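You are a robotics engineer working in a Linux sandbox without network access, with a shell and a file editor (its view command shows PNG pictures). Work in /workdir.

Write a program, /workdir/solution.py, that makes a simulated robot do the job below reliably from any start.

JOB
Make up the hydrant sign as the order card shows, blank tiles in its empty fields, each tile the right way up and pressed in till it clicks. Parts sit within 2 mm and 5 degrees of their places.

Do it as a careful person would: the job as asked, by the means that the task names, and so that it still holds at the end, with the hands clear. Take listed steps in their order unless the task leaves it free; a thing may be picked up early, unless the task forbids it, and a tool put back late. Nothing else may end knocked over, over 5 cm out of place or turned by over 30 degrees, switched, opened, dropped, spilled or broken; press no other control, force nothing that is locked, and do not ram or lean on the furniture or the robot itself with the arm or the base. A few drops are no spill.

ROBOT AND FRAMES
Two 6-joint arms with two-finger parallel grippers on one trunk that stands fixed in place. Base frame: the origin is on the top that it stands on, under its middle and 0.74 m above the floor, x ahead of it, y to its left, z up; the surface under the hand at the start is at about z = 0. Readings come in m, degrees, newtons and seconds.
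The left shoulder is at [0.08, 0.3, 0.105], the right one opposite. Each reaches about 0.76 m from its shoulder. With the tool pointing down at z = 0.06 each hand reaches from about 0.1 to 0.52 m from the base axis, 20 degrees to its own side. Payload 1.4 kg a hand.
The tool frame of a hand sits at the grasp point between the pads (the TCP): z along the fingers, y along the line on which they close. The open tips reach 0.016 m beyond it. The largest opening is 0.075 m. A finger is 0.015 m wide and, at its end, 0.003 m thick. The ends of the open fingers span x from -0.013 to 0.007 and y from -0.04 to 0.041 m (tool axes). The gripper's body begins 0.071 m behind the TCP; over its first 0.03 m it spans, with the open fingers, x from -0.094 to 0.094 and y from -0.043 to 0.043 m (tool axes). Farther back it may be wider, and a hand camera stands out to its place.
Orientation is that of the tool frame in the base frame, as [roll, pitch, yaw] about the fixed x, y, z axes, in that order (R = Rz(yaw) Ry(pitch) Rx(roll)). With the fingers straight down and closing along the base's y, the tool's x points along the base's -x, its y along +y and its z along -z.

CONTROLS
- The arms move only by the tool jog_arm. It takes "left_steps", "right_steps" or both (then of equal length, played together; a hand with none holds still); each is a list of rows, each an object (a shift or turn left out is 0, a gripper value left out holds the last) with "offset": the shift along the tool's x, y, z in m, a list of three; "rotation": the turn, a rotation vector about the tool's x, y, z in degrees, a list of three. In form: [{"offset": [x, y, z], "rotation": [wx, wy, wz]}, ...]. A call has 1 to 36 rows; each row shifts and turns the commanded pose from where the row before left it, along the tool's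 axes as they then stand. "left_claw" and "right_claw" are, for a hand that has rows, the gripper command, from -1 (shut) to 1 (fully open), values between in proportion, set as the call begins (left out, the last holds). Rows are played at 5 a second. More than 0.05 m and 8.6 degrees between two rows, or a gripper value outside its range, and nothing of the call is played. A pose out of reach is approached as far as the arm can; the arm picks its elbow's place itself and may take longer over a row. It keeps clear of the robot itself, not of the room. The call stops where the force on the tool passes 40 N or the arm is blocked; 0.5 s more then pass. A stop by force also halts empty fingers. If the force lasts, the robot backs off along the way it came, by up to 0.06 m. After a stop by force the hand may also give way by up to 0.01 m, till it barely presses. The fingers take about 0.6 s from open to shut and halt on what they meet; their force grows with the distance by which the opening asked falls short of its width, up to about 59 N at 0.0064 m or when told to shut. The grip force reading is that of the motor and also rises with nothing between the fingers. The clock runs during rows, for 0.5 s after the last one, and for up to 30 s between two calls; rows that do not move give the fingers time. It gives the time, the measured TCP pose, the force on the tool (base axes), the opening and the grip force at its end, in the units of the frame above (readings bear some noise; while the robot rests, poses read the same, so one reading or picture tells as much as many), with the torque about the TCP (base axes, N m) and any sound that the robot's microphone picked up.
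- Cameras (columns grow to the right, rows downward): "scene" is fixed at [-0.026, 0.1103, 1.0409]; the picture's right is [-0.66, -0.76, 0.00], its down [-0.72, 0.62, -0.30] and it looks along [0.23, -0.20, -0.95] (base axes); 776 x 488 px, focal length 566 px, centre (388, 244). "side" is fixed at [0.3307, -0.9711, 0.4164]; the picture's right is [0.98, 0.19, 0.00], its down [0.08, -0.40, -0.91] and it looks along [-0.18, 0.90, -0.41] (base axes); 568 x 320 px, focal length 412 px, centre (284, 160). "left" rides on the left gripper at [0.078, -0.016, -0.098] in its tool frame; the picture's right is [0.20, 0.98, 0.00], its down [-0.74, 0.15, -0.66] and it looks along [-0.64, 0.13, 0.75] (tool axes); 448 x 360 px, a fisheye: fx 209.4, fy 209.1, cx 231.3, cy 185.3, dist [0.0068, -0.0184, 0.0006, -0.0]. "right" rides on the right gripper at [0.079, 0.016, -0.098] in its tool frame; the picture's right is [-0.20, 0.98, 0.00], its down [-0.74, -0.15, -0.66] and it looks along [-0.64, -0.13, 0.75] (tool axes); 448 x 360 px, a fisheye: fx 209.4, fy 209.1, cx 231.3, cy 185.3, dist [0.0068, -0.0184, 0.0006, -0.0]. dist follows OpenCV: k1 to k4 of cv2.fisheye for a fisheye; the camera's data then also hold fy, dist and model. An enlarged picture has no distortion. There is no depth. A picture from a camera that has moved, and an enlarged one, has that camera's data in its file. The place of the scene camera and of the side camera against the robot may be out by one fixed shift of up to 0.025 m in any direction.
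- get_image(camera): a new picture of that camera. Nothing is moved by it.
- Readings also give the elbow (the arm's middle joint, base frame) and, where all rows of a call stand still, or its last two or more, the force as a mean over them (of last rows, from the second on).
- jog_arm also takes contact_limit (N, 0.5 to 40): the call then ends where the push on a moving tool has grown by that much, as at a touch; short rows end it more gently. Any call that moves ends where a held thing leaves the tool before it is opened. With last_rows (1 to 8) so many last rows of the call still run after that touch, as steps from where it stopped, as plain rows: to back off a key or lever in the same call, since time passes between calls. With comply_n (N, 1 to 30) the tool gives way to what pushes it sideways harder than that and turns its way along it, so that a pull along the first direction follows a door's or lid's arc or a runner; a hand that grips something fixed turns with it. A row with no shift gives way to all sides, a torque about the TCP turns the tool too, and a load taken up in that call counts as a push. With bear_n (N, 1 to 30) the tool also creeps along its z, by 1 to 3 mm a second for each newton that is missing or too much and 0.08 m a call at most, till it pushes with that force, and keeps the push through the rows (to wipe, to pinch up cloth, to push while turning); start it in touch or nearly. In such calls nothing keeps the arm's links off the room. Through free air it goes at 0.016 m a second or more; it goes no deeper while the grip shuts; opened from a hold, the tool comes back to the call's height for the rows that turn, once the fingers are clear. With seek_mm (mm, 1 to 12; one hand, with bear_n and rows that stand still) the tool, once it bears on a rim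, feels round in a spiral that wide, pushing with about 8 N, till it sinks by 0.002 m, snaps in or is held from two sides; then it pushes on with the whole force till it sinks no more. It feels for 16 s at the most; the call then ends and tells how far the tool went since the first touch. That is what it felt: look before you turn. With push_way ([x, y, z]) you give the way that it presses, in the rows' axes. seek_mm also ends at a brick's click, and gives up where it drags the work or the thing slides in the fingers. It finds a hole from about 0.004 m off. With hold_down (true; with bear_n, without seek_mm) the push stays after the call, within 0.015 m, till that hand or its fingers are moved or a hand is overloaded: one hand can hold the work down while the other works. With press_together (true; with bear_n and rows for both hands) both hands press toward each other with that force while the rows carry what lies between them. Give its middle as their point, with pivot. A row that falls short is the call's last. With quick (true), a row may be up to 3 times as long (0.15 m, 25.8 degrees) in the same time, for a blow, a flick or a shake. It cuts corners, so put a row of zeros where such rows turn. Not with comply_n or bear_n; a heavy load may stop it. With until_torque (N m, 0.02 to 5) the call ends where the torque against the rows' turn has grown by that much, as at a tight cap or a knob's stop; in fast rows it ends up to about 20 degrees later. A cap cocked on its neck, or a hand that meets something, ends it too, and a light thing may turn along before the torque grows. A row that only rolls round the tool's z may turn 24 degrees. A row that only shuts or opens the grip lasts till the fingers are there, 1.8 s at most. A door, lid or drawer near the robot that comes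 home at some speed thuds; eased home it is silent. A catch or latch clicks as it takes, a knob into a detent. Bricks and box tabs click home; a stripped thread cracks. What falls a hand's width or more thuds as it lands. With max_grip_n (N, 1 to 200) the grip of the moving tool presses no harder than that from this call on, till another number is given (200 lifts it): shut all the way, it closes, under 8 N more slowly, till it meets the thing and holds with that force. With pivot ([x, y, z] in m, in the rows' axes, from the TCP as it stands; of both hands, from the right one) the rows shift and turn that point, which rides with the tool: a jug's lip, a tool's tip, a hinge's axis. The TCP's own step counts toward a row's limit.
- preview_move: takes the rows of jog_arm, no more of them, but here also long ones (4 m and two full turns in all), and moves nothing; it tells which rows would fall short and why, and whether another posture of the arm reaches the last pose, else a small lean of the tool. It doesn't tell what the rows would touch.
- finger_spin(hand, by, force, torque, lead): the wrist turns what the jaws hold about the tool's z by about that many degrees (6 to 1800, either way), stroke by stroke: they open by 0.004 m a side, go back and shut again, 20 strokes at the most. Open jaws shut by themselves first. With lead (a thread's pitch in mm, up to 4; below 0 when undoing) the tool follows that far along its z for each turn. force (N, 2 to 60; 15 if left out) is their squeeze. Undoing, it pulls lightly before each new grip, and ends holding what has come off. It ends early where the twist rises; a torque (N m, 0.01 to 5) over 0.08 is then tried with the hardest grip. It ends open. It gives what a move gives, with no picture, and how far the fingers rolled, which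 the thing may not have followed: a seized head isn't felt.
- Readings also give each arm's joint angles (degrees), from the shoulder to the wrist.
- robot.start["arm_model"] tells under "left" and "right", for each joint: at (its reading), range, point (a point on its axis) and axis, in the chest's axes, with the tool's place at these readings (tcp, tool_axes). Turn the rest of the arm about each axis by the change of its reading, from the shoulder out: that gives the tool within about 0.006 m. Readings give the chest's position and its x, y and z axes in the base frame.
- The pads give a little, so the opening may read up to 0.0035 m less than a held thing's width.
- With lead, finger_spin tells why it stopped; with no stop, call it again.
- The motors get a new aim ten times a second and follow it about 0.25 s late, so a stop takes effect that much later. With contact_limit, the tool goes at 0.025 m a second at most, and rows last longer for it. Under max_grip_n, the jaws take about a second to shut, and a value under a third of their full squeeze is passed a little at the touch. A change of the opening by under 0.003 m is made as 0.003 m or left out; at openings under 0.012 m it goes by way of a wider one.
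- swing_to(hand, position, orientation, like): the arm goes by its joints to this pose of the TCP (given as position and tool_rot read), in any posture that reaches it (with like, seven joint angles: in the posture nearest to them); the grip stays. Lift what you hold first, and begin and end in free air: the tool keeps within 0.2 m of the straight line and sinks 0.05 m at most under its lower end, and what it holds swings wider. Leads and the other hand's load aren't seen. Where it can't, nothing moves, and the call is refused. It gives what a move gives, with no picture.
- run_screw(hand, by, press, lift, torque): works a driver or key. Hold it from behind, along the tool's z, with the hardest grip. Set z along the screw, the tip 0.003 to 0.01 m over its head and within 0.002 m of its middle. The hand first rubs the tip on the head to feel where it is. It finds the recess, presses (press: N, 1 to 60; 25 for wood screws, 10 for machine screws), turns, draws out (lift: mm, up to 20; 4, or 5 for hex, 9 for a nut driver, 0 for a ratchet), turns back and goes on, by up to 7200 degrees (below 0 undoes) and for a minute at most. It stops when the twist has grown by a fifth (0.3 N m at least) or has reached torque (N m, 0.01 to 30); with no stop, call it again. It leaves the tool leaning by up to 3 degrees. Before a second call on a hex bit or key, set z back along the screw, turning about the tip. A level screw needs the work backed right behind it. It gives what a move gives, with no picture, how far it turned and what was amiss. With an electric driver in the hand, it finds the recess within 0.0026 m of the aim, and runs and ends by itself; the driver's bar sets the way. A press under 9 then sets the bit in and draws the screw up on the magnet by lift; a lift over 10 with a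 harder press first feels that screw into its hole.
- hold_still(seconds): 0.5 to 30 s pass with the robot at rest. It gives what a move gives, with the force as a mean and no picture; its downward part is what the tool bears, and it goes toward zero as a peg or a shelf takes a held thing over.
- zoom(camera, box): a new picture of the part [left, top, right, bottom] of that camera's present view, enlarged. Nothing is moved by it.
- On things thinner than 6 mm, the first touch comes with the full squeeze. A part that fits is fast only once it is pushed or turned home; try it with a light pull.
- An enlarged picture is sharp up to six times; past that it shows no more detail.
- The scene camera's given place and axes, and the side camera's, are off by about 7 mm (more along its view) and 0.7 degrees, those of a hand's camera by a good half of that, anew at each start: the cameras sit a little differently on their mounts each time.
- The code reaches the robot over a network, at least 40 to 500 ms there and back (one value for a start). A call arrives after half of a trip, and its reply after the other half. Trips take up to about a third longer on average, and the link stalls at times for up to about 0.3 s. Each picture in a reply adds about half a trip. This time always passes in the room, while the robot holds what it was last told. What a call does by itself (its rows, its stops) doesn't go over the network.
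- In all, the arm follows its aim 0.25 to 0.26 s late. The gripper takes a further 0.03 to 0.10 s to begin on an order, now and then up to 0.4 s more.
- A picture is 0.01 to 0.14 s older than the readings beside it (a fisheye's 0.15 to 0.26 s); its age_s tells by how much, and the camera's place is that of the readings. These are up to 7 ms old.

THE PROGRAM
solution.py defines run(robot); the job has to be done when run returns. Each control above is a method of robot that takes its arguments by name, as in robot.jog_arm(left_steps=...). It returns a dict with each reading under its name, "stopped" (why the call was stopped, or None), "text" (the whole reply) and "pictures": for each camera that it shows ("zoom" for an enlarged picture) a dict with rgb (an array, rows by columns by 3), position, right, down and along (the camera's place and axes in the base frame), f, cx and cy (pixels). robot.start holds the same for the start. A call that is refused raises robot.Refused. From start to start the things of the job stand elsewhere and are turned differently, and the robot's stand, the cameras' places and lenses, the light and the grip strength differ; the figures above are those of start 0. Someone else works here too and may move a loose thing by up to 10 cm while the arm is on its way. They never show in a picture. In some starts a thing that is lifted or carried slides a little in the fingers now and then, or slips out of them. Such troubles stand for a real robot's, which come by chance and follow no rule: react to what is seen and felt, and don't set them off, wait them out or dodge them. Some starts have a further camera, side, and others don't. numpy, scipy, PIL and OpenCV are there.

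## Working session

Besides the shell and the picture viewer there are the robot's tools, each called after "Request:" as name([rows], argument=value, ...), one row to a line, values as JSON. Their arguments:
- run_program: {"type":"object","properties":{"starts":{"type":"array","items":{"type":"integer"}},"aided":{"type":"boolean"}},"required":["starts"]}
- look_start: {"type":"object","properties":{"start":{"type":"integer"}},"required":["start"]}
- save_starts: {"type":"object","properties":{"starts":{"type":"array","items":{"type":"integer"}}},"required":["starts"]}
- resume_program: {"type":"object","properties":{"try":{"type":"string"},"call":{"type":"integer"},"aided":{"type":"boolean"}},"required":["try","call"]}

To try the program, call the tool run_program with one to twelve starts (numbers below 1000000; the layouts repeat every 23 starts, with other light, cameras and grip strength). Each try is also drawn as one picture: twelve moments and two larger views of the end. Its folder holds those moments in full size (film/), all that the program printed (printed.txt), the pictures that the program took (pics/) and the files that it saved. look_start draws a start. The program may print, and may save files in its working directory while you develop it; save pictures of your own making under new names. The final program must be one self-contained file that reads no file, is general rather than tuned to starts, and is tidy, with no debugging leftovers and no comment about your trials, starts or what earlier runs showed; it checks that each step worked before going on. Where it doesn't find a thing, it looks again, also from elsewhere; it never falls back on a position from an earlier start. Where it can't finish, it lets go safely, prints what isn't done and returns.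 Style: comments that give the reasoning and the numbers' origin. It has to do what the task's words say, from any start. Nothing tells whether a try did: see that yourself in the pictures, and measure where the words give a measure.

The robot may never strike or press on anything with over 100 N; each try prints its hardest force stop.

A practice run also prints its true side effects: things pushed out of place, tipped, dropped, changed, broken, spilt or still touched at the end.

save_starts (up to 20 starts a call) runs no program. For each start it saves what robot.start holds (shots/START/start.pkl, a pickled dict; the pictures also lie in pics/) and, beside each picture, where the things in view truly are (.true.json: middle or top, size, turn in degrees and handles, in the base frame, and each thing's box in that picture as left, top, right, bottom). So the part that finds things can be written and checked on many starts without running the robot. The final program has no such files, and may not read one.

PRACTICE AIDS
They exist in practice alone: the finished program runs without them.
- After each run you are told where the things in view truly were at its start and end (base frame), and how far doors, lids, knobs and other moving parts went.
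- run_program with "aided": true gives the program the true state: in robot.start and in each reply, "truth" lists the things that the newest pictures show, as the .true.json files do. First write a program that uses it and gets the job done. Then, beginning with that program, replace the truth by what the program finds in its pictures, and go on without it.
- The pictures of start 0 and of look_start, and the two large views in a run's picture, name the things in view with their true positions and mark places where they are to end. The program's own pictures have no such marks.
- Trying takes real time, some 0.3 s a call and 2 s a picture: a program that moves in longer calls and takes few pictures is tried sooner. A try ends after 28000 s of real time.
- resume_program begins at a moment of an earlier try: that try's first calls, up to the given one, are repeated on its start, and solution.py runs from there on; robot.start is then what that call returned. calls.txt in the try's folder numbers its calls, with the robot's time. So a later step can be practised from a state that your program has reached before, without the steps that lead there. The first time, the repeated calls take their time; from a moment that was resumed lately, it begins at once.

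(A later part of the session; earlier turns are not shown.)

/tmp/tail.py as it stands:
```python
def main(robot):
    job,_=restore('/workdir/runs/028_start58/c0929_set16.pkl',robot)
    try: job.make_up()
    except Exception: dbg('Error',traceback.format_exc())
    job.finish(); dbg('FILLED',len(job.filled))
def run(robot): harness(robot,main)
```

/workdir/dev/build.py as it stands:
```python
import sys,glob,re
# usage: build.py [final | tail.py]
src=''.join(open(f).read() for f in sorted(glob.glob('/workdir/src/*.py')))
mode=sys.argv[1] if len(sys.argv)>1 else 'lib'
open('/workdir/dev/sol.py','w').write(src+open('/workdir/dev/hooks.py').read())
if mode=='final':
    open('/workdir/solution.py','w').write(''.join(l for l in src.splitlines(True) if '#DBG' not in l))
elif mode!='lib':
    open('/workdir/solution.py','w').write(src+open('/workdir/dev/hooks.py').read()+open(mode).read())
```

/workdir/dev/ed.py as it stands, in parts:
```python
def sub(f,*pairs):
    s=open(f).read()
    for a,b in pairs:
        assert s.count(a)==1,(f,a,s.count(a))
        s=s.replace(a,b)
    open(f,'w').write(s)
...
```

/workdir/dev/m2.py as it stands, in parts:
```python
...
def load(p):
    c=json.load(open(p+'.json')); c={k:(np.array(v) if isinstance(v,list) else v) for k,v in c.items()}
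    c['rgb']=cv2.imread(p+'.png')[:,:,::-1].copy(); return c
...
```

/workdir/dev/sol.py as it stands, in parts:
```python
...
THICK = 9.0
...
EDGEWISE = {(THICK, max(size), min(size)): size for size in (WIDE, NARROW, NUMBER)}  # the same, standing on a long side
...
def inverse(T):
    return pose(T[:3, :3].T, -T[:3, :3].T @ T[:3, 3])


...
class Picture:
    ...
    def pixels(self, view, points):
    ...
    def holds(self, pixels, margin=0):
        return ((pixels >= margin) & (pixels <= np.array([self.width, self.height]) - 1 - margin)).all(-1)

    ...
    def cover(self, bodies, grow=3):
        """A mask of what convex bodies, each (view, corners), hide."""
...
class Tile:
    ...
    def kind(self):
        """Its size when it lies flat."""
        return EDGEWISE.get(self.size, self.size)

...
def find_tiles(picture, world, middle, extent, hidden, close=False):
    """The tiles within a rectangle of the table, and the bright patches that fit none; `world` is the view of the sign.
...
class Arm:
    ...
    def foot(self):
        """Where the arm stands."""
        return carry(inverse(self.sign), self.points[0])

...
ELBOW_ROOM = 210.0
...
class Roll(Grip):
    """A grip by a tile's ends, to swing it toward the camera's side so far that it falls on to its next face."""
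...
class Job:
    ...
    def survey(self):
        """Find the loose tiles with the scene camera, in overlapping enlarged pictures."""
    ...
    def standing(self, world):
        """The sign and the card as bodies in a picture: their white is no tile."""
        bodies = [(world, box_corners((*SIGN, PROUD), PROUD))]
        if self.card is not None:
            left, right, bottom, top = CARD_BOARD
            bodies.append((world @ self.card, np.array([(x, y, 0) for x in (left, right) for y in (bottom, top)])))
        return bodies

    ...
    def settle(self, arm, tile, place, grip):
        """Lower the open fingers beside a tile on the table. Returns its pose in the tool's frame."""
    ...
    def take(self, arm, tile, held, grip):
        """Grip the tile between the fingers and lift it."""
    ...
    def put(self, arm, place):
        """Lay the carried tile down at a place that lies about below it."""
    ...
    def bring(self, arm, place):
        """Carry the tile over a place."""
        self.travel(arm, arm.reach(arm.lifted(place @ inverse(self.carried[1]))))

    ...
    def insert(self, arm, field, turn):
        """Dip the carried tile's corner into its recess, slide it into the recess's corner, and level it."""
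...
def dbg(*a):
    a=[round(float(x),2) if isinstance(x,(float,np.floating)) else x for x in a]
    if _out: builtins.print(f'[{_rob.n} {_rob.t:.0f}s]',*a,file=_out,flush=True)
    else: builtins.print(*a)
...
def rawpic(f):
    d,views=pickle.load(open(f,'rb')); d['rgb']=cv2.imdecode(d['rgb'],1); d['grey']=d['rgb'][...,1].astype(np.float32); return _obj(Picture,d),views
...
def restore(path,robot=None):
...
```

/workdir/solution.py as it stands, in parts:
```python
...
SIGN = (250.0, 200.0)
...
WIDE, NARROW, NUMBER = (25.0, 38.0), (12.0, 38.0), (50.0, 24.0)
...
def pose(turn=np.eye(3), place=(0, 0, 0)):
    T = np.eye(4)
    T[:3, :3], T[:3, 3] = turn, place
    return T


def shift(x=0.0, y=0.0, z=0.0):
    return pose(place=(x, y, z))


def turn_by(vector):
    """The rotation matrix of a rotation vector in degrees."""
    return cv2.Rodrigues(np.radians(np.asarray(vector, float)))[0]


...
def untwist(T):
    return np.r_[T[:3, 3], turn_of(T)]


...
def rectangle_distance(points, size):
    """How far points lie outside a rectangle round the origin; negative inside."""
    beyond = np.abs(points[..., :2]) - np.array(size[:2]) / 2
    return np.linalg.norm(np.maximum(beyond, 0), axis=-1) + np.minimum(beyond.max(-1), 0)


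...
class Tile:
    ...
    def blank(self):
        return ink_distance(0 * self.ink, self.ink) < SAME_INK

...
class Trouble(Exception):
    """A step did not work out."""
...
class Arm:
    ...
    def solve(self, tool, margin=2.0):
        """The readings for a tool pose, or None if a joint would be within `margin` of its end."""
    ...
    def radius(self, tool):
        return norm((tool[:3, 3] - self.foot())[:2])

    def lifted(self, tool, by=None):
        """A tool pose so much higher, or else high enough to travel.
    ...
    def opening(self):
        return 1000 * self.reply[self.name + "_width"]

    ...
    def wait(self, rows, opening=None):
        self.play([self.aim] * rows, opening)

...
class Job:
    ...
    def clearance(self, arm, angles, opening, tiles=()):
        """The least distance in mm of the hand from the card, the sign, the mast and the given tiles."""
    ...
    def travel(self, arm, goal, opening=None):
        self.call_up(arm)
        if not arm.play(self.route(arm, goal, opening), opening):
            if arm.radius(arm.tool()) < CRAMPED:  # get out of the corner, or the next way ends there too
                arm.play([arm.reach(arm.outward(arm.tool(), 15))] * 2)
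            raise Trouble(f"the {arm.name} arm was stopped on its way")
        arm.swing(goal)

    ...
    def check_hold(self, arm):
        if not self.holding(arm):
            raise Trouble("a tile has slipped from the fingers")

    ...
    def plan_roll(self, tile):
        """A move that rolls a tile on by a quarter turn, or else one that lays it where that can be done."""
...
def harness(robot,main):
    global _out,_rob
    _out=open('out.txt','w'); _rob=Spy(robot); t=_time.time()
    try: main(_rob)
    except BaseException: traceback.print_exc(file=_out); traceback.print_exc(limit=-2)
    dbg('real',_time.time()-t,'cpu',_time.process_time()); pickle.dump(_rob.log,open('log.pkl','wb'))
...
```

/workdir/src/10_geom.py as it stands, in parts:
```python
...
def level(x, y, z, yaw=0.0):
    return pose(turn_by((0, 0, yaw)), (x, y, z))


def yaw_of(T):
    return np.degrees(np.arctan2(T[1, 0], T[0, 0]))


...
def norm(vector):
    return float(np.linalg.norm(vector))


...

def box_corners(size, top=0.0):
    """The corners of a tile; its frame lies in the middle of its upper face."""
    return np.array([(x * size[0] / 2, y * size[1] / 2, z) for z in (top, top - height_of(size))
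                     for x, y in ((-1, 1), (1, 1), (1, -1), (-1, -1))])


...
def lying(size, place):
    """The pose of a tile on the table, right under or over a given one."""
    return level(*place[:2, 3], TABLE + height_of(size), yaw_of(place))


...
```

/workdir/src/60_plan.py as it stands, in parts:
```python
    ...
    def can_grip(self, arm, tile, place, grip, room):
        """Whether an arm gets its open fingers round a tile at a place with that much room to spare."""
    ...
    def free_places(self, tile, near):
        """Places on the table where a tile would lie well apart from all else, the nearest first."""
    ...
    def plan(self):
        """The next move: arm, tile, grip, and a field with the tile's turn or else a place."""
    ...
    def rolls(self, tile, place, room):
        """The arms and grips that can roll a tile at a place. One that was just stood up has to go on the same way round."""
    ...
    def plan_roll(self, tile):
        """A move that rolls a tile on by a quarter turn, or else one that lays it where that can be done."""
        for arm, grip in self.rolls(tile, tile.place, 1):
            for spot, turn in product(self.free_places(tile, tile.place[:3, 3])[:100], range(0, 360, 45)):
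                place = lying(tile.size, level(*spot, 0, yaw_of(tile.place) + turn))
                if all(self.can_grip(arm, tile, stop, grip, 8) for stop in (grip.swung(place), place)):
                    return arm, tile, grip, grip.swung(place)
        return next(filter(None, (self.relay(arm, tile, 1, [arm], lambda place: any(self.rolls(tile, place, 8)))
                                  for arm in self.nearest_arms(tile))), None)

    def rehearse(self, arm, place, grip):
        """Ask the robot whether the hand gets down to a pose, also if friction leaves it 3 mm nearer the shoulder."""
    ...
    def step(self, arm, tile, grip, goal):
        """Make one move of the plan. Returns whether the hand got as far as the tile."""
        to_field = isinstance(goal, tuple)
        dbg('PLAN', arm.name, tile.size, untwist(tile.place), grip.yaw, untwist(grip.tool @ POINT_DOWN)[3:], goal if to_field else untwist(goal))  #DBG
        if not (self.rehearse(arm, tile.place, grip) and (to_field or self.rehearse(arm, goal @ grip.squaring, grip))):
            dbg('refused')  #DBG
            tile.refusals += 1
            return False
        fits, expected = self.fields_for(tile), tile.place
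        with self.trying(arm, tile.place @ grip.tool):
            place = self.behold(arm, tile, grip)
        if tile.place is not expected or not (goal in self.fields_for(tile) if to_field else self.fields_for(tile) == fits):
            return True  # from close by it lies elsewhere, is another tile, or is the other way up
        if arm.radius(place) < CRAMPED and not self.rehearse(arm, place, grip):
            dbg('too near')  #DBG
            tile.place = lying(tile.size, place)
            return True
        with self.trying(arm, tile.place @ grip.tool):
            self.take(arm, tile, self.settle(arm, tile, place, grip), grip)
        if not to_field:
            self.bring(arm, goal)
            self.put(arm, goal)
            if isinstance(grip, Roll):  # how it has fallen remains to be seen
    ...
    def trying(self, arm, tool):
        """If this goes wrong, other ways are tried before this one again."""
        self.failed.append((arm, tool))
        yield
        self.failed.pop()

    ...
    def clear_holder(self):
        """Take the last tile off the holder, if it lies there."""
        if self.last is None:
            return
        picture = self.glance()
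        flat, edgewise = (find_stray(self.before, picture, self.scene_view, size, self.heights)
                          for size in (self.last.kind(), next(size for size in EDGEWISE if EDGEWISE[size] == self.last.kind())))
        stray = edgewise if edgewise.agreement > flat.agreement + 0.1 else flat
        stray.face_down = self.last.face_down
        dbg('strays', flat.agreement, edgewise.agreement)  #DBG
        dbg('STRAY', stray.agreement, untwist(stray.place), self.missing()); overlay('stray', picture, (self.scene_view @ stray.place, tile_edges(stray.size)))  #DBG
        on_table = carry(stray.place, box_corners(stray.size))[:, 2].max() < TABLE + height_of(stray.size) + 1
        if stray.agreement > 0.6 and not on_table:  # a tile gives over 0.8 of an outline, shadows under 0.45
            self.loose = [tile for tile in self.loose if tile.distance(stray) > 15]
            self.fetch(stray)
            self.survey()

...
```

```bash
cd /workdir && grep -nE "SHORT|PLAN|TROUBLE" runs/032_start58/out.txt | cut -c1-520 | head -20; cat dev/res.sh dev/xres.py dev/xdrop.py dev/xall.py; cat dev/hooks.py
```

```text
1:[929 0s] TROUBLE no tile for an open field is in reach
4:[1022 1592s] TROUBLE no tile for an open field is in reach
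7:[1033 1602s] PLAN right (9.0, 38.0, 25.0) [288.44 -36.88   8.7   -0.    -0.   142.87] 0 [  0.   -15.96   0.  ] [ 286.83  -36.9     3.81   70.09    4.82 -157.88]
14:[1051 1632s] TROUBLE no tile for an open field is in reach
20:[1063 1638s] PLAN right (25.0, 38.0) [292.74 -36.14  -7.3    0.    -0.     7.6 ] 0 [  0.   -26.04   0.  ] [ 286.83  -36.9    -2.22   84.08   41.56 -103.61]
25:[1077 1670s] SHORT time_s: 1669.9
37:[1078 1671s] TROUBLE the right arm was stopped on its way
44:[1097 1694s] PLAN right (25.0, 38.0) [325.79 -55.94  -7.3    0.     0.    -0.17] 0 [  0.   -26.04   0.  ] [ 326.93  -56.71   -2.22 -113.34    0.17  139.66]
49:[1110 1724s] SHORT time_s: 1724.1
61:[1111 1725s] TROUBLE the right arm was stopped on its way
68:[1130 1746s] PLAN right (25.0, 38.0) [326.72 -53.92  -7.3    0.     0.    -0.41] 0 [  0.   -26.04   0.  ] [ 326.93  -56.71   -2.22 -113.23    0.4   139.52]
73:[1143 1775s] SHORT time_s: 1775.0
85:[1144 1776s] TROUBLE the right arm was stopped on its way
92:[1163 1797s] PLAN right (25.0, 38.0) [326.92 -54.46  -7.3    0.     0.    -0.39] 0 [  0.   -26.04   0.  ] [ 326.93  -56.71   -2.22 -113.24    0.38  139.53]
97:[1176 1828s] SHORT time_s: 1827.5
109:[1177 1828s] TROUBLE the right arm was stopped on its way
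116:[1196 1850s] PLAN right (25.0, 38.0) [326.61 -53.93  -7.3    0.     0.    -0.53] 0 [  0.   -26.04   0.  ] [ 326.93  -56.71   -2.22 -113.17    0.52  139.45]
121:[1209 1880s] SHORT time_s: 1879.5
133:[1210 1880s] TROUBLE the right arm was stopped on its way
140:[1229 1902s] PLAN right (25.0, 38.0) [326.09 -54.1   -7.3    0.     0.    -0.09] 0 [  0.   -26.04   0.  ] [ 326.93  -56.71   -2.22 -113.38    0.09  139.71]
#!/bin/bash
sed "s#CKPT#/workdir/$1#" ${2:-dev/xres.py} > /tmp/tail.py && python3 dev/build.py /tmp/tail.py && python3 -m pyflakes solution.py 2>/dev/null | head
def main(robot):
    job,_=restore('CKPT',robot)
    try: job.make_up()
    except Exception: dbg('Error',traceback.format_exc())
    job.finish(); dbg('FILLED',len(job.filled))
def run(robot): harness(robot,main)
class Enough(BaseException): pass
_bring=Job.bring; _ff=framed_fields; _state={'n':0,'drops':0}
def bring(self,arm,place):
    to_sign=rectangle_distance(place[:3,3],SIGN)<0
    if to_sign: _state['n']+=1
    if to_sign and _state['n']%2==0:
        if _state['drops']>=5: raise Trouble('x') if False else Enough()
        _state['drops']+=1
        rng=np.random.default_rng(int(abs(place[0,3]*7+self.robot.t*10)))
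        for _ in range(20):
            p=shift(*rng.uniform(-60,60,2))@place@level(0,0,0,rng.uniform(-25,25))
            if arm.solve(arm.lifted(p@inverse(self.carried[1]))) is not None: break
        _bring(self,arm,p); dbg('TESTDROP',self.carried[0].size,untwist(p))
        arm.wait(3,arm.opening()+12); arm.wait(4,0); self.check_hold(arm)
    _bring(self,arm,place)
Job.bring=bring
def framed_fields(picture):
    v=_ff(picture)
    return [x for x in v if tilt_of(picture.camera@x)>=15] if picture.width==776 and picture.focal[0]<700 else v
main=run
def run(robot): harness(robot,main)
main=run
def run(robot): harness(robot,main)

import pickle, json, time as _time, traceback, builtins
np.set_printoptions(suppress=True,precision=2,linewidth=220)
_out=None; _rob=None
def dbg(*a):
    a=[round(float(x),2) if isinstance(x,(float,np.floating)) else x for x in a]
    if _out: builtins.print(f'[{_rob.n} {_rob.t:.0f}s]',*a,file=_out,flush=True)
    else: builtins.print(*a)
def keep(name,obj):
    if _out: pickle.dump(obj,open(f'{name}.pkl','wb'))
def overlay(name,picture,*things):
    im=picture.rgb[...,::-1].copy(); im=cv2.resize(im,None,fx=1,fy=1)
    for (view,edges),col in zip(things,[(0,255,0),(255,0,255),(0,255,255),(255,255,0)]*9):
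        e=edges(inverse(view)[:3,3]) if callable(edges) else edges
        for u in picture.pixels(view,e[:,:3]): cv2.circle(im,tuple(np.round(u*8).astype(int).clip(-9999,9999).tolist()),4,col,-1,shift=3)
    if _out:
        cv2.imwrite(f'o{_rob.n:04d}_{name}.jpg',im)
        d=dict(picture.__dict__); d['rgb']=cv2.imencode('.jpg',d['rgb'],[1,97])[1]; d.pop('grey')
        pickle.dump((d,[t[0] for t in things]),open(f'r{_rob.n:04d}_{name}.pkl','wb'))
    return im
def rawpic(f):
    d,views=pickle.load(open(f,'rb')); d['rgb']=cv2.imdecode(d['rgb'],1); d['grey']=d['rgb'][...,1].astype(np.float32); return _obj(Picture,d),views
def loadpic(p):
    c=json.load(open(p+'.json')); c['rgb']=cv2.imread(p+'.png')[:,:,::-1].copy(); return Picture(c)
class Spy:
    def __init__(s,robot): s.robot=robot; s.start=robot.start; s.Refused=robot.Refused; s.n=0; s.t=0; s.t0=_time.time(); s.log=[]
    def __getattr__(s,name):
        def call(**kw):
            if _time.time()-s.t0>4500: raise KeyboardInterrupt('watchdog')
            r=getattr(s.robot,name)(**kw); s.n+=1; s.t=r.get('time_s',s.t)
            s.log.append((s.n,name,{k:v for k,v in kw.items() if not k.endswith('steps')},{k:v for k,v in r.items() if k not in('pictures','text')}))
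            extra={k:v for k,v in r.items() if not k.startswith(('left','right','chest')) and k not in('text','time_s','pictures','truth','taken') and v}
            if extra: dbg('   *',name,extra)
            return r
        return call
def harness(robot,main):
    global _out,_rob
    _out=open('out.txt','w'); _rob=Spy(robot); t=_time.time()
    try: main(_rob)
    except BaseException: traceback.print_exc(file=_out); traceback.print_exc(limit=-2)
    dbg('real',_time.time()-t,'cpu',_time.process_time()); pickle.dump(_rob.log,open('log.pkl','wb'))
def checkpoint(job,name,**more):
    if not _out: return
    def strip(a): 
        d=dict(a.__dict__); d.pop('robot'); d['reply']={k:v for k,v in a.reply.items() if k!='pictures'}
        d['lens']=a.lens.__dict__; d['tips']=None if a.tips is None else (a.tips[0].__dict__,a.tips[1]); return d
    d={k:v for k,v in job.__dict__.items() if k not in('robot','arms','working','scene','loose','carried','failed','before','last','patches')}; d['failed']=[]; d['last']=None if job.last is None else job.last.__dict__; d['before']=None if job.before is None else job.before.__dict__; d['carried']=None if job.carried is None else (job.carried[0].__dict__,job.carried[1],job.carried[2].__dict__)
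    pickle.dump(dict(job=d,arms=[strip(a) for a in job.arms],working=None if job.working is None else job.arms.index(job.working),
        scene=job.scene.__dict__,loose=[t.__dict__ for t in job.loose],more=more,n=_rob.n),open(f'c{_rob.n:04d}_{name}.pkl','wb'))
    dbg('checkpoint',name)
def _obj(c,d):
    o=c.__new__(c); o.__dict__.update(d); return o
def restore(path,robot=None):
    d=pickle.load(open(path,'rb')); job=_obj(Job,d['job']); job.robot=robot; job.arms=[]
    for a in d['arms']:
        a=_obj(Arm,a); a.robot=robot; a.lens=_obj(Picture,a.lens)
        if a.tips is not None: a.tips=(_obj(Picture,a.tips[0]),a.tips[1])
        job.arms.append(a)
    job.working=None if d['working'] is None else job.arms[d['working']]
    job.scene=_obj(Picture,d['scene']); job.loose=[_obj(Tile,t) for t in d['loose']]
    if job.__dict__.get('before'): job.before=_obj(Picture,job.before)
    job.last=_obj(Tile,job.last) if job.__dict__.get('last') else None
    for k,v in dict(patches=[],lost=[],swung=None,strokes=0).items(): job.__dict__.setdefault(k,v)
    for k,v in dict(doubts=0,visited=False,refusals=0,face_down=False).items(): setattr(Tile,k,v)
    if job.__dict__.get('carried'): job.carried=(_obj(Tile,job.carried[0]),job.carried[1],_obj(Grip,job.carried[2]))
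    if robot is not None: robot.n=d['n']
    return job,d['more']
```

```bash
cd /workdir && sed -n 1,62p runs/032_start58/out.txt | cut -c1-400; ls runs/032_start58 | head -50; ls runs/032_start58 | wc -l
```

```text
[929 0s] TROUBLE no tile for an open field is in reach
[929 0s] checkpoint trouble
[937 0s] survey []
[1022 1592s] TROUBLE no tile for an open field is in reach
[1022 1592s] checkpoint trouble
[1033 1602s] survey [((9.0, 38.0, 25.0), array([288., -37.]), np.float64(0.9))]
[1033 1602s] PLAN right (9.0, 38.0, 25.0) [288.44 -36.88   8.7   -0.    -0.   142.87] 0 [  0.   -15.96   0.  ] [ 286.83  -36.9     3.81   70.09    4.82 -157.88]
[1040 1615s] seen 0.76 [-2.68  1.47 -2.94  0.    0.1   1.12] (9.0, 38.0, 25.0) rise 0.0
[1042 1618s] creep [-41.52 -11.21 134.89  54.13  74.23  86.73] move [-0.24  2.45  3.17 -4.93 -0.14 -0.61] used [-0.3   0.37  0.33 -0.33 -0.18 -0.3 ] lag [-0.06  0.52  0.03 -0.04 -0.23 -0.3 ] miss [-1.14 -0.19  0.52 -0.19 -0.07  0.2 ]
[1043 1618s] nearmoved [-0.94  0.09 -0.61  0.01  0.28 -0.16]
[1043 1618s] near 0.0 0.86 place [290.4  -40.3    5.15  -0.47   0.17 143.83] off [-0.43  0.09 -0.24 -0.11 -0.19 -0.07]
[1048 1628s] put [ 2.18  1.61  0.06  0.12 -0.51  0.15] [-0.29 -0.46  4.95]
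[1051 1632s] creep [ -1.46 -13.34 138.06  46.51 120.74  81.16] move [ 0.   -1.08 -2.11  3.18  0.    0.  ] used [ 0.   -0.64 -0.44  0.24  0.    0.  ] lag [ 0.08 -0.24 -0.49  0.28  0.04  0.1 ] miss [-0.74  0.15 -0.81 -0.29 -0.02  0.17]
[1051 1632s] TROUBLE no tile for an open field is in reach
[1051 1632s] checkpoint trouble
[1062 1638s] survey []
[1063 1638s] strays 0.28 0.35
[1063 1638s] STRAY 0.28 [  4.42 -99.06   9.     0.     0.    98.  ] {0}
[1063 1638s] SUSPECT [array([292.74, -36.14])]
[1063 1638s] PLAN right (25.0, 38.0) [292.74 -36.14  -7.3    0.    -0.     7.6 ] 0 [  0.   -26.04   0.  ] [ 286.83  -36.9    -2.22   84.08   41.56 -103.61]
[1071 1658s] seen 1.0 [ 2.11 -1.71  0.98 -0.   -0.    0.14] (25.0, 38.0) rise 0.0
[1073 1662s] creep [ 17.71  -7.69 139.68  48.85 115.02 -76.55] move [-0.14  3.11  2.8  -5.27  0.49 -0.46] used [-0.3   0.43  0.21 -0.21  0.18 -0.3 ] lag [ 0.01  0.06  0.48 -0.23  0.39 -0.19] miss [ 0.13 -0.54  0.73 -0.28 -0.19  0.11]
[1074 1662s] nearmoved [ 0.1  -0.85 -0.38 -0.   -0.01 -0.33]
[1074 1662s] near 0.0 1.0 place [295.27 -38.38  -6.7   -0.    -0.01   7.42] off [ 0.15  0.73 -0.26 -0.21  0.22  0.13]
[1077 1670s] SHORT time_s: 1669.9
left_position: [-0.0767, 0.5369, 0.12]
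left_tool_rot: [-179.9, 0.3, -60.1]
left_wrist_force: [0.4, -0.5, -0.3]
left_torque: [-0.03, 0.0, -0.02]
left_width: 0.075
left_grip_force: 0.0
left_joint angles: [-120.0, 9.7, 0.0, 95.2, 74.9, 89.9, -0.1]
left_elbow: [0.028, 0.356, 0.3652]
right_position: [0.2543, -0.3575, 0.0644]
right_tool_rot: [-145.9, 15.8, -153.2]
right_wrist_force: [1.3,
[1078 1671s] TROUBLE the right arm was stopped on its way
[1078 1671s] checkpoint trouble
[1082 1680s] put [-2.05  0.58 -0.49  0.09  0.49  0.07] [-0.88 -0.22  5.29]
[1085 1684s] creep [  8.84  -6.77 144.25  43.55 115.16 -77.92] move [ 0.   -1.84 -1.69  3.53  0.   -0.  ] used [ 0.   -0.48 -0.46  0.26  0.   -0.  ] lag [ 0.01 -0.44 -0.54  0.48 -0.04 -0.01] miss [-0.01 -0.36  0.2   0.16  0.01  0.09]
[1096 1694s] survey [((25.0, 38.0), array([326., -56.]), np.float64(0.99))]
[1097 1694s] strays 0.28 0.37
[1097 1694s] STRAY 0.28 [ -51.59   99.42    9.     -0.     -0.   -177.89] set()
[1097 1694s] PLAN right (25.0, 38.0) [325.79 -55.94  -7.3    0.     0.    -0.17] 0 [  0.   -26.04   0.  ] [ 326.93  -56.71   -2.22 -113.34    0.17  139.66]
[1104 1713s] seen 1.0 [ 0.36 -0.53  0.89  0.   -0.    0.07] (25.0, 38.0) rise 0.0
[1106 1717s] creep [  9.02  -9.87 141.22  49.26 115.01 -77.26] move [ 0.18  3.32  3.   -5.73  0.54 -0.32] used [ 0.2   0.28  0.32 -0.22  0.18 -0.3 ] lag [ 0.08  0.27  0.13 -0.05  0.3  -0.12] miss [-0.94  0.29  0.6   0.01 -0.11 -0.31]
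[1107 1717s] nearmoved [-0.91 -0.44 -0.28 -0.   -0.01  0.  ]
[1107 1717s] near 0.0 1.0 place [325.24 -56.91  -6.69  -0.    -0.01  -0.1 ] off [ 0.03 -0.29 -0.7  -0.15  0.21  0.29]
[1110 1724s] SHORT time_s: 1724.1
left_position: [-0.0768, 0.537, 0.1198]
left_tool_rot: [-179.9, 0.3, -60.1]
left_wrist_force: [-1.2, -0.1, -0.1]
left_torque: [0.03, -0.01, 0.0]
left_width: 0.075
left_grip_force: 0.1
left_joint angles: [-120.0, 9.7, 0.0, 95.2, 74.9, 89.9, -0.1]
left_elbow: [0.028, 0.356, 0.3652]
right_position: [0.2228, -0.3833, 0.0576]
right_tool_rot: [-145.4, -7.3, -164.1]
right_wrist_force: [0.1
[1111 1725s] TROUBLE the right arm was stopped on its way
[1111 1725s] checkpoint trouble
c0929_trouble.pkl
c1022_trouble.pkl
c1051_trouble.pkl
c1078_trouble.pkl
c1111_trouble.pkl
c1144_trouble.pkl
c1177_trouble.pkl
c1210_trouble.pkl
c1243_trouble.pkl
c1275_trouble.pkl
c1308_trouble.pkl
c1340_trouble.pkl
c1373_trouble.pkl
c1406_trouble.pkl
c1439_trouble.pkl
c1471_trouble.pkl
c1504_trouble.pkl
c1537_trouble.pkl
calls.txt
film
film.png
log.pkl
o0930_survey.jpg
o0931_survey.jpg
o0932_survey.jpg
o0933_survey.jpg
o0934_survey.jpg
o0935_survey.jpg
o0936_survey.jpg
o0937_survey.jpg
o0942_search.jpg
o0946_search.jpg
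o0950_search.jpg
o0954_search.jpg
o0958_search.jpg
o0962_search.jpg
o0966_search.jpg
o0970_search.jpg
o0974_search.jpg
o0978_search.jpg
o0986_search.jpg
o0990_search.jpg
o0994_search.jpg
o0998_search.jpg
o1002_search.jpg
o1006_search.jpg
o1010_search.jpg
o1014_search.jpg
o1018_search.jpg
o1022_search.jpg
462
```

```bash
cd /workdir && grep -nE "^(107[5-9]|110[89]|1110)\b" runs/032_start58/calls.txt | cut -c1-400; python3 - <<'E'
import pickle
L=pickle.load(open('/workdir/runs/032_start58/log.pkl','rb'))
for n,name,kw,r in L:
    if n in (1076,1077,1078,1110):
        print(n,name,kw,{k:v for k,v in r.items() if not k.startswith(('left','chest'))})
E
```

```text
1075:1075 1663.2 s jog_arm
1076:1076 1665.2 s jog_arm
1077:1077 1669.9 s jog_arm
1078:1078 1670.7 s swing_to
1079:1079 1670.8 s preview_move
1108:1108 1718.8 s jog_arm
1109:1109 1720.8 s jog_arm
1110:1110 1724.1 s jog_arm
1076 jog_arm {} {'stopped': None, 'time_s': 1665.2, 'right_position': [0.2759, -0.3488, 0.0585], 'right_tool_rot': [-176.5, -25.2, -85.8], 'right_wrist_force': [1.1, 0.5, -0.1], 'right_torque': [-0.02, 0.01, -0.04], 'right_width': 0.037, 'right_grip_force': 52.0, 'right_joint angles': [17.0, -9.0, 0.0, 136.6, 54.6, 115.3, -77.5], 'right_elbow': [0.04, -0.3061, 0.3661], "right joints allow a turn about the tool's z of": [210.0, -30.0]}
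1077 jog_arm {} {'stopped': None, 'time_s': 1669.9, 'right_position': [0.2543, -0.3575, 0.0644], 'right_tool_rot': [-145.9, 15.8, -153.2], 'right_wrist_force': [1.3, -0.1, -0.3], 'right_torque': [0.03, 0.01, 0.03], 'right_width': 0.037, 'right_grip_force': 52.0, 'right_joint angles': [10.1, -31.8, 0.0, 147.8, 38.7, 118.2, -18.3], 'right_elbow': [-0.0571, -0.3211, 0.329], 'right hand out of reach, approached as far as the arm can': "row 20 (row 20: the arm would meet the robot's body; short by 0.001 m and 5.0 degrees)", "right joints allow a turn about the tool's z of": [0.0, -110.0]}
1078 swing_to {'hand': 'right', 'position': [0.2542999132537575, -0.35749999921874476, 0.0644000672815265], 'like': [10.124913518429164, -31.779341702256772, 0.0, 147.80969634902442, 38.65014717300777, 118.19123123049704, -18.250192851759532], 'orientation': [-145.90003280279814, 15.799995482344912, -153.19999248781855]} {'stopped': None, 'time_s': 1670.7, 'right_position': [0.2543, -0.3574, 0.0643], 'right_tool_rot': [-145.9, 15.8, -153.2], 'right_wrist_force': [0.0, 0.0, -0.3], 'right_torque': [0.01, 0.01, 0.03], 'right_width': 0.037, 'right_grip_force': 52.0, 'right_joint angles': [10.1, -31.7, 0.0, 147.8, 38.6, 118.2, -18.3], 'right_elbow': [-0.057, -0.3211, 0.33]}
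1110 jog_arm {} {'stopped': None, 'time_s': 1724.1, 'right_position': [0.2228, -0.3833, 0.0576], 'right_tool_rot': [-145.4, -7.3, -164.1], 'right_wrist_force': [0.1, 0.3, 0.3], 'right_torque': [0.03, 0.04, 0.01], 'right_width': 0.037, 'right_grip_force': 52.4, 'right_joint angles': [7.0, -11.4, 0.0, 139.0, 53.5, 125.2, -10.8], 'right_elbow': [0.0281, -0.3041, 0.364], 'right hand out of reach, approached as far as the arm can': "row 13 (row 13: the arm would meet the robot's body; short by 0.002 m and 7.0 degrees)", "right joints allow a turn about the tool's z of": [0.0, -110.0]}
```

```bash
cd /workdir && cat dev/t33.py; cat > dev/t34.py <<'E'
import sys,glob
sys.path.insert(0,'dev')
from sol import *
job,_=restore('runs/032_start58/c0929_trouble.pkl')
for f in sorted(glob.glob('runs/032_start58/r09[3]*survey.pkl')+glob.glob('runs/032_start58/r10[23]*survey.pkl')):
    p,views=rawpic(f)
    px=p.pixels(job.scene_view,[(288,-37,0)])
    if not p.holds(px,20).all(): continue
    found,patches=find_tiles(p,job.scene_view,np.array([288.,-37]),(200,200),p.cover(job.standing(job.scene_view)))
    print(f,px,[(t.size,t.place[:2,3].round(),round(t.agreement,2)) for t in found+patches],[ (inverse(job.scene_view)@v)[:2,3].round() for v in views])
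    x,y=px[0].astype(int)
    cv2.imwrite('view/e_%s.png'%f[-15:-11],cv2.resize(p.rgb[max(0,y-60):y+60,max(0,x-60):x+60,::-1],None,fx=3,fy=3))
E
python3 dev/build.py lib; python3 dev/t34.py; ls view/e_*
```

```text
# new find_tiles against recorded survey / close pictures
from sol import *
from sol import _obj
import glob,sys,time,re
from multiprocessing import Pool
def one(d):
    out=[]
    cps=sorted(glob.glob(d+'/c*_prep.pkl'))
    job,_=restore(cps[0]); n0=int(cps[0].split('/c')[-1][:4])
    for a in job.arms: a.aim=PARKED.copy()
    fs=sorted(glob.glob(d+'/r*_survey.pkl'))[:int(sys.argv[2])]
    T=[];P=[];old=0;t=time.time()
    for f in fs:
        p,views=rawpic(f); old+=len(views)
        g=p.on_plane(job.scene_view@shift(z=TABLE),[(0,0),(p.width,0),(p.width,p.height),(0,p.height)])
        reach=carry(job.base,[(0,-750,0),(620,750,0)])
        low=np.maximum(g[:,:2].min(0),reach[:,:2].min(0)); high=np.minimum(g[:,:2].max(0),reach[:,:2].max(0))
        t_,p_=find_tiles(p,job.scene_view,(low+high)/2,2*((high-low)//2),p.cover(job.standing(job.scene_view)+job.links(job.scene_view)))
        T+=[(f[-15:-11],x) for x in t_];P+=[(f[-15:-11],x) for x in p_]
    fm=lambda L:' '.join('%s:%s(%.0f,%.0f)%.2f'%(n,'x'.join('%d'%s for s in x.size),*carry(inverse(job.base),x.place[:3,3])[:2],x.agreement) for n,x in L)
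    return '%s %d pics %.1fs old %d new %d | edge %s | patches %s'%(d[5:],len(fs),time.time()-t,old,len(T),fm([x for x in T if x[1].size in EDGEWISE]),fm([x for x in P if all(x[1].distance(y[1])>12 for y in T)]))
if __name__=='__main__':
    with Pool(2) as pool:
        for r in pool.map(one,[d for d in sorted(glob.glob(sys.argv[1])) if glob.glob(d+'/c*_prep.pkl')]): print(r[:420])
runs/032_start58/r0933_survey.pkl [[593.03 354.41]] [((9.0, 38.0, 25.0), array([288., -37.]), np.float64(0.9))] [array([288., -37.])]
runs/032_start58/r1029_survey.pkl [[593.03 354.41]] [((9.0, 38.0, 25.0), array([288., -37.]), np.float64(0.9))] [array([288., -37.])]
view/e_0933.png
view/e_1029.png
```

```bash
cd /workdir && python3 - <<'E'
import sys
sys.path.insert(0,'dev')
from ed import *
sub('src/60_plan.py',
('''        for arm, grip in self.rolls(tile, tile.place, 1):
            for spot, turn in product(self.free_places(tile, tile.place[:3, 3])[:100], range(0, 360, 45)):
                place = lying(tile.size, level(*spot, 0, yaw_of(tile.place) + turn))
                if all(self.can_grip(arm, tile, stop, grip, 8) for stop in (grip.swung(place), place)):
                    return arm, tile, grip, grip.swung(place)
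''','''        onward = Roll(on_edge(tile.kind()), 0)
        for arm, grip in self.rolls(tile, tile.place, 1):
            # With the camera toward the arm's foot the swung hand points outward, and the wrist is far from the shoulder.
            for aside, spot in product((0, 30, -30, 60, -60, 90, -90), self.free_places(tile, tile.place[:3, 3])[:150]):
                inward = arm.foot()[:2] - spot
                heading = level(*spot, 0, np.degrees(np.arctan2(inward[1], inward[0])) + aside)
                swung = grip.swung(lying(tile.size, heading @ level(0, 0, 0, -grip.yaw)))
                if norm(inward) > ELBOW_ROOM + 50 and self.can_grip(arm, tile, swung, grip, 8) and (
                        tile.size in EDGEWISE or self.can_grip(arm, tile, lying(onward.size, heading), onward, 8)):
                    return arm, tile, grip, swung
'''),
('''        if not (self.rehearse(arm, tile.place, grip) and (to_field or self.rehearse(arm, goal @ grip.squaring, grip))):
''','''        if not self.rehearse(arm, tile.place, grip):
'''),
('''        with self.trying(arm, tile.place @ grip.tool):
            self.take(arm, tile, self.settle(arm, tile, place, grip), grip)
        if not to_field:
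            self.bring(arm, goal)
            self.put(arm, goal)
''','''        if not (to_field or self.rehearse(arm, goal @ grip.squaring, grip)):  # from here, it is the way the tile would go
            dbg('goal refused')  #DBG
            tile.refusals += 1
            return False
        with self.trying(arm, tile.place @ grip.tool):
            self.take(arm, tile, self.settle(arm, tile, place, grip), grip)
        if not to_field:
            with self.trying(arm, goal @ grip.squaring @ grip.tool):
                self.bring(arm, goal)
                self.put(arm, goal)
'''),
('''                          for size in (self.last.kind(), next(size for size in EDGEWISE if EDGEWISE[size] == self.last.kind())))
''','''                          for size in (self.last.kind(), on_edge(self.last.kind())))
'''),
('"""Make one move of the plan. Returns whether the hand got as far as the tile."""','"""Make one move of the plan. Returns False if the robot will not go that way."""'),
)
sub('src/10_geom.py',
('''def box_corners(size, top=0.0):''','''def on_edge(size):
    return THICK, max(size), min(size)


def box_corners(size, top=0.0):'''))
E
grep -n "EDGEWISE =" src/*.py; dev/res.sh runs/032_start58/c1051_trouble.pkl
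```

```text
src/00_head.py:23:EDGEWISE = {(THICK, max(size), min(size)): size for size in (WIDE, NARROW, NUMBER)}  # the same, standing on a long side
```

Request:
resume_program(try="032_start58", call=1051)

```text
start 58: the program ran to its end; ended at 1749 s after 80 calls; force stops 0; side effects: none; picture: runs/033_start58/film.png
truly, at the start (base frame, m): letter tile middle [0.206, -0.347, 0.005], turned -112.0 degrees; digit tile middle [0.313, 0.263, 0.005], turned -62.0 degrees; digit tile middle [0.383, -0.277, 0.005], turned -92.0 degrees; digit tile middle [0.118, 0.023, 0.005], turned -109.0 degrees; number tile middle [0.451, -0.403, 0.005], turned 114.0 degrees; digit tile middle [0.386, -0.349, 0.005], turned -160.0 degrees; digit tile middle [0.258, 0.127, 0.005], turned -80.0 degrees; comma tile middle [0.236, 0.178, 0.005], turned -90.0 degrees; digit tile middle [0.285, -0.313, 0.005], turned -92.0 degrees; blank tile middle [0.291, -0.254, 0.005], turned -84.0 degrees; blank tile middle [0.392, 0.178, 0.005], turned -78.0 degrees; narrow blank tile middle [0.212, -0.28, 0.005], turned 117.0 degrees; blank tile middle [0.168, 0.187, 0.005], turned -97.0 degrees; blank tile middle [0.455, 0.215, 0.005], turned -102.0 degrees; digit tile middle [0.185, 0.127, 0.005], turned -100.0 degrees; comma tile middle [0.24, -0.48, 0.005], turned 136.0 degrees
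truly, at the end (base frame, m): letter tile middle [0.374, 0.016, 0.017], turned -90.0 degrees; digit tile middle [0.315, 0.019, 0.017], turned -91.0 degrees; digit tile middle [0.374, -0.048, 0.017], turned -89.0 degrees; digit tile middle [0.374, -0.075, 0.017], turned -90.0 degrees; number tile middle [0.378, -0.142, 0.017], turned -90.0 degrees; digit tile middle [0.374, -0.021, 0.017], turned -90.0 degrees; digit tile middle [0.315, -0.009, 0.017], turned -89.0 degrees; comma tile middle [0.315, -0.03, 0.017], turned -90.0 degrees; digit tile middle [0.315, -0.051, 0.017], turned -89.0 degrees; blank tile middle [0.315, -0.117, 0.017], turned -90.0 degrees; blank tile middle [0.315, -0.089, 0.017], turned -89.0 degrees; narrow blank tile middle [0.315, -0.138, 0.017], turned 90.0 degrees; blank tile middle [0.315, -0.159, 0.017], turned 91.0 degrees; blank tile middle [0.263, -0.035, 0.017], turned 90.0 degrees; digit tile middle [0.263, -0.063, 0.017], turned -90.0 degrees; comma tile middle [0.263, -0.084, 0.017], turned -90.0 degrees
Done: every tile has snapped in, and the sign reads as the card does.
```

```bash
cd /workdir && grep -vE "creep|nearmoved|final" runs/033_start58/out.txt | cut -c1-220
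```

```text
[1051 0s] TROUBLE no tile for an open field is in reach
[1051 0s] checkpoint trouble
[1062 1638s] survey []
[1063 1638s] strays 0.27 0.34
[1063 1638s] STRAY 0.27 [-89.    96.44   9.     0.     0.    -0.41] {0}
[1063 1638s] SUSPECT [array([292.76, -36.21])]
[1063 1638s] PLAN right (25.0, 38.0) [292.76 -36.21  -7.3    0.    -0.     7.61] 0 [  0.   -26.04   0.  ] [306.65   3.19  -2.22  71.69  52.57 -88.34]
[1070 1658s] seen 1.0 [ 2.02 -1.61  0.57 -0.   -0.    0.15] (25.0, 38.0) rise 0.0
[1074 1662s] near 0.0 1.0 place [295.4  -38.35  -6.71  -0.    -0.01   7.43] off [-0.67  0.16 -1.48 -0.28  0.35  0.59]
[1079 1675s] put [ 3.86  1.61  3.    0.06 -1.08  0.31] [-3.05 -5.42  9.6 ]
[1082 1679s] TROUBLE no tile for an open field is in reach
[1082 1679s] checkpoint trouble
[1093 1685s] survey []
[1094 1685s] strays 0.28 0.37
[1094 1685s] STRAY 0.28 [ 40.54 -97.52   9.     0.     0.    90.54] set()
[1094 1685s] PLAN right (25.0, 38.0) [300.07 -10.85  -7.3    0.    -0.    73.33] 180 [  0.   0. 180.] (0, 180)
[1100 1698s] seen 1.0 [-1.63 -3.04 -1.81 -0.01 -0.03  0.42] (25.0, 38.0) rise -0.07
[1103 1702s] near 0.0 1.0 place [302.23 -13.41  -9.41   0.03  -0.11  73.84] off [ 0.92 -0.23  1.17 -0.08 -0.3   0.1 ]
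[1106 1706s] held 1.0 37.2 [   0.75    0.09  -12.37    3.44    0.09 -179.89] moved [ 0.17 -0.09  0.5  -0.06  1.89  0.08]
[1110 1716s] locate 0.99 1 [-2.24  0.97 -0.68 -0.03 -0.25 -0.13] F [-0.6   0.53  0.72]
[1110 1716s] held 0.93 37.2 [   0.83    0.11  -12.38    2.68    0.11 -179.88] moved [-0.08 -0.02 -0.01 -0.01 -0.48  0.02]
[1110 1716s] hover [ 2.63 -0.26 -2.77  0.02 -0.24 -0.2 ]
[1112 1718s] locate 1.0 1 [-2.34  0.86 -0.64 -0.06 -0.27 -0.12] F [ 1.04 -1.17 -0.24]
[1112 1718s] held 0.9 37.2 [   0.83    0.1   -12.37    2.69    0.11 -179.88] moved [-0.08 -0.02 -0.   -0.01 -0.47  0.02]
[1112 1718s] hover [-0.12 -2.12 -0.99 -0.19  0.02  0.13]
[1114 1720s] locate 0.98 1 [-0.93 -0.42 -0.59 -0.02 -0.15  0.14] F [ 1.94 -1.81 -0.35]
[1114 1720s] held 0.88 37.2 [   0.82    0.09  -12.39    2.68    0.1  -179.88] moved [-0.07 -0.   -0.02 -0.01 -0.48  0.02]
[1114 1720s] hover [-1.32 -1.15  1.82 -0.12  0.17  0.24]
[1116 1726s] locate 1.0 1 [-4.9   2.6  -0.28 -0.34 -0.01 -0.22] F [4.11 2.79 4.4 ]
[1116 1726s] flat 0 [ 0.13 -0.53  1.31 -0.01  0.9  -0.04]
[1121 1733s] locate 1.0 1 [-2.53  0.92 -0.67 -0.08 -0.22 -0.1 ] F [-1.3  1.1  4.1]
[1121 1733s] touch [0.56 1.43 1.17]
[1122 1734s] press 12 [-0.2 -0.1 13.5]
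[1123 1736s] press 20 [ 1.  -0.5 17.5]
[1124 1737s] press 26 [ 1.2 -0.2 23.2]
[1125 1738s]    * jog_arm {'heard': 'snap'}
[1125 1738s] press 32 [ 1.2  0.2 27.7]
[1130 1749s] checkpoint set17
[1131 1749s] FILLED 17
[1131 1749s] real 104.12 cpu 13.95
```

View /workdir/runs/033_start58/film.png

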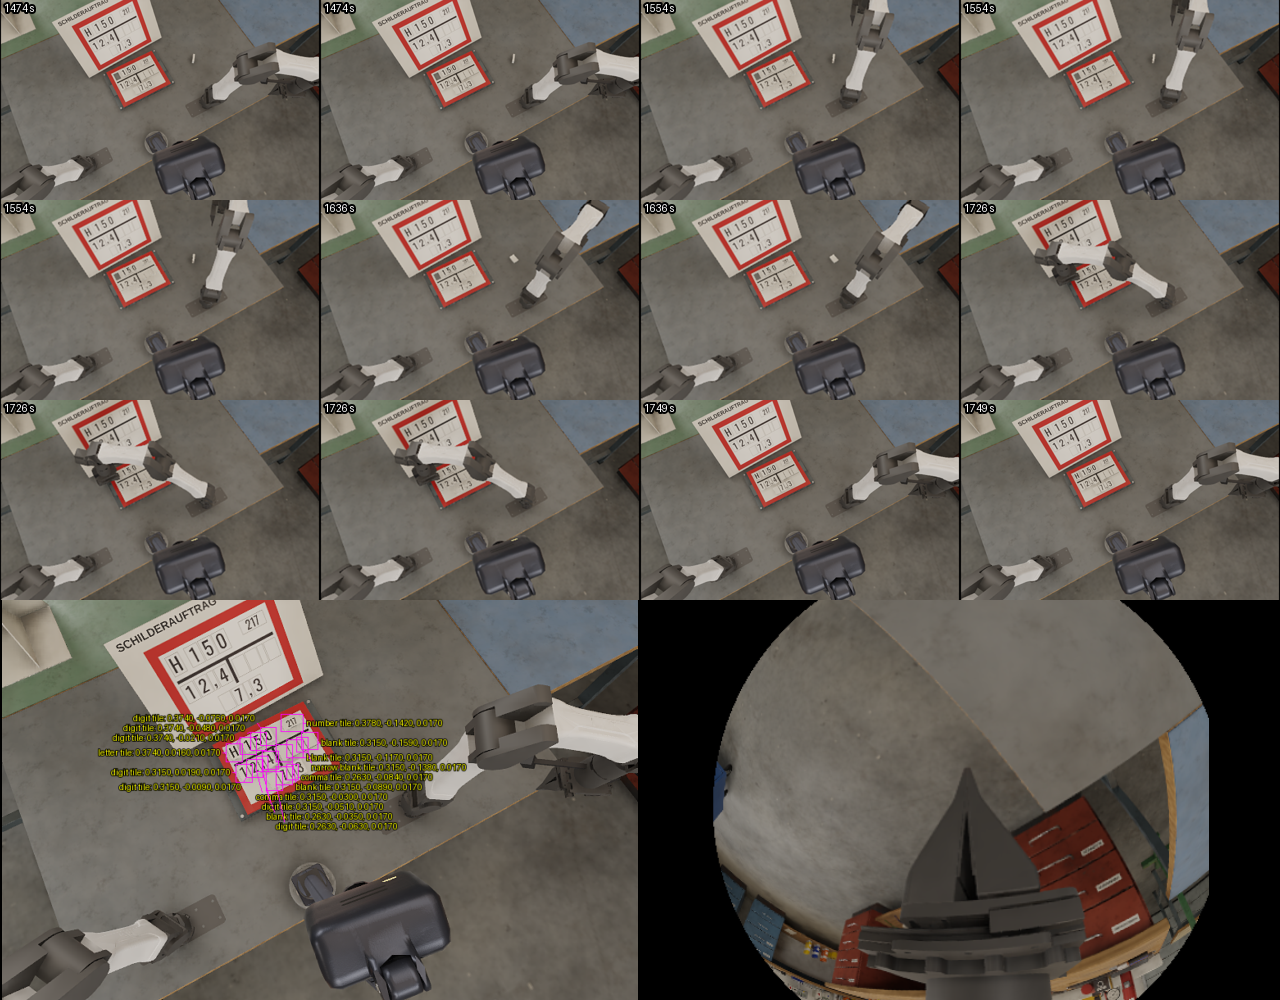

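```bash
cd /workdir && cat > dev/xupset.py <<'E'
import os
PLANS=[['wide','heap'],['narrow','edge'],['number','sign'],['blank','heap'],['narrow','sign'],['wide','edge']]
_plan=Job.plan; _step=Job.step; _bring=Job.bring; _todo=[]
def _kind(t):
    return 'narrow' if t.size==NARROW else 'number' if t.size==NUMBER else 'blank' if t.blank() else 'wide'
def step(self,arm,tile,grip,goal):
    if isinstance(goal,tuple) and _kind(tile) in _todo and (len(self.filled)>=8 or _kind(tile) in('narrow','number')):
        move=self.plan_roll(tile)
        if move and isinstance(move[2],Roll):
            r=_step(self,*move)
            if self.swung is not None:
                _todo.remove(_kind(tile)); dbg('TESTROLL',_kind(tile)); self.lost.append(self.swung[:2,3]); self.swung=None
                raise Trouble('test slip')
            return r
    return _step(self,arm,tile,grip,goal)
def bring(self,arm,place):
    kinds=[k for k in _todo if k in('heap','edge','sign')]
    if kinds and rectangle_distance(place[:3,3],SIGN)<0 and len(self.filled)>=5:
        rng=np.random.default_rng(int(abs(place[0,3]*7+self.robot.t*10))); k=kinds[0]; held=self.carried[1]
        for _ in range(200):
            yaw=level(0,0,0,rng.uniform(0,360))
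            if k=='heap': tool=shift(*self.loose[rng.integers(len(self.loose))].place[:2,3]+rng.uniform(-9,9,2))@yaw@inverse(held)
            elif k=='edge': tool=shift(rng.choice((-1,1))*rng.uniform(140,152),rng.uniform(-80,40))@yaw@inverse(held)@pose(turn_by((0,rng.uniform(0,35),0)))
            else: tool=shift(rng.uniform(-90,90),rng.uniform(-80,0),22)@yaw@inverse(held)@pose(turn_by((0,50,0)))
            tool=arm.lifted(tool); a=arm.solve(tool,5)
            if a is not None and arm.radius(tool)>250 and self.clearance(arm,a,50)>8: break
        _todo.remove(k)
        self.travel(arm,a); dbg('TESTDROP',k,self.carried[0].size,untwist(tool@held))
        arm.wait(3,arm.opening()+12); arm.wait(4,0); self.check_hold(arm)
    _bring(self,arm,place)
Job.step=step; Job.bring=bring
_run=run
def main(robot):
    for i in range(99):
        try: os.close(os.open('/tmp/sab_%d'%i,os.O_CREAT|os.O_EXCL)); break
        except FileExistsError: pass
    _todo.extend(PLANS[i%len(PLANS)]); dbg('TESTPLAN',_todo)
    _run(robot)
def run(robot): harness(robot,main)
E
rm -f /tmp/sab_*; python3 dev/build.py dev/xupset.py && python3 -m pyflakes solution.py | head; cat dev/rep.py | head -40
```

```text
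import sys,re
def nums(l): return [[float(v) for v in x.split()] for x in re.findall(r'\[([-\d. e+]+)\]',l)]
f1=lambda v:' '.join('%.1f'%x for x in v)
for d in sys.argv[1:]:
    print('==',d); line=''; near=0; ref=0
    for l in open(d+'/out.txt'):
        n=l[1:].split()[0] if l.startswith('[') else ''
        if 'PLAN' in l:
            if line: print(line)
            m=re.search(r'PLAN (\w)\w+ \((\d+).*?\] (\d+) ',l); g=l.strip().rsplit('] ',1)[-1]; near=0
            v=nums(l); line=f"{n} R{ref} {m[1]}{m[2]} g{m[3]}"+(f" {g}" if g.startswith('(') else f" ({v[0][0]:.0f},{v[0][1]:.0f})->({v[-1][0]:.0f},{v[-1][1]:.0f}) [{f1(v[1])}]")
        elif ' near ' in l: near+=1; off=nums(l)[-1]
        elif ' held ' in l and near and nums(l): line+=f" n{near} z{nums(l)[0][2]:.1f}"; near=0; hov=0
        elif ' hover ' in l: hov+=1
        elif ' dip ' in l: line+=' d'+l.split()[-1][:4]
        elif ' flat ' in l: line+=f" |h{hov} {f1(nums(l)[0][:5])}"; hov=0
        elif ' touch ' in l: line+=f" t{nums(l)[0][2]:.1f}"
        elif 'refused' in l: line=''; ref+=1
        elif 'STRAY' in l: line+=' S'+l.split()[3]+' ('+f1(nums(l)[0])+')'
        elif 'RAKE' in l or 'SUSPECT' in l: line+=' '+l.split()[2]
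        elif 'FETCH' in l: line+=' FETCH'
        elif 'left the tool' in l: line+=' DROP'
        elif 'TROUBLE' in l: line+=f" !{n}"+l.split('TROUBLE')[1].rstrip()
        elif re.search(r'FILLED|Error|loose|real ',l): print(line) if line else 0; line=''; print(l.strip()[:60])
    if line: print(line)
python3.13: No module named pyflakes
```

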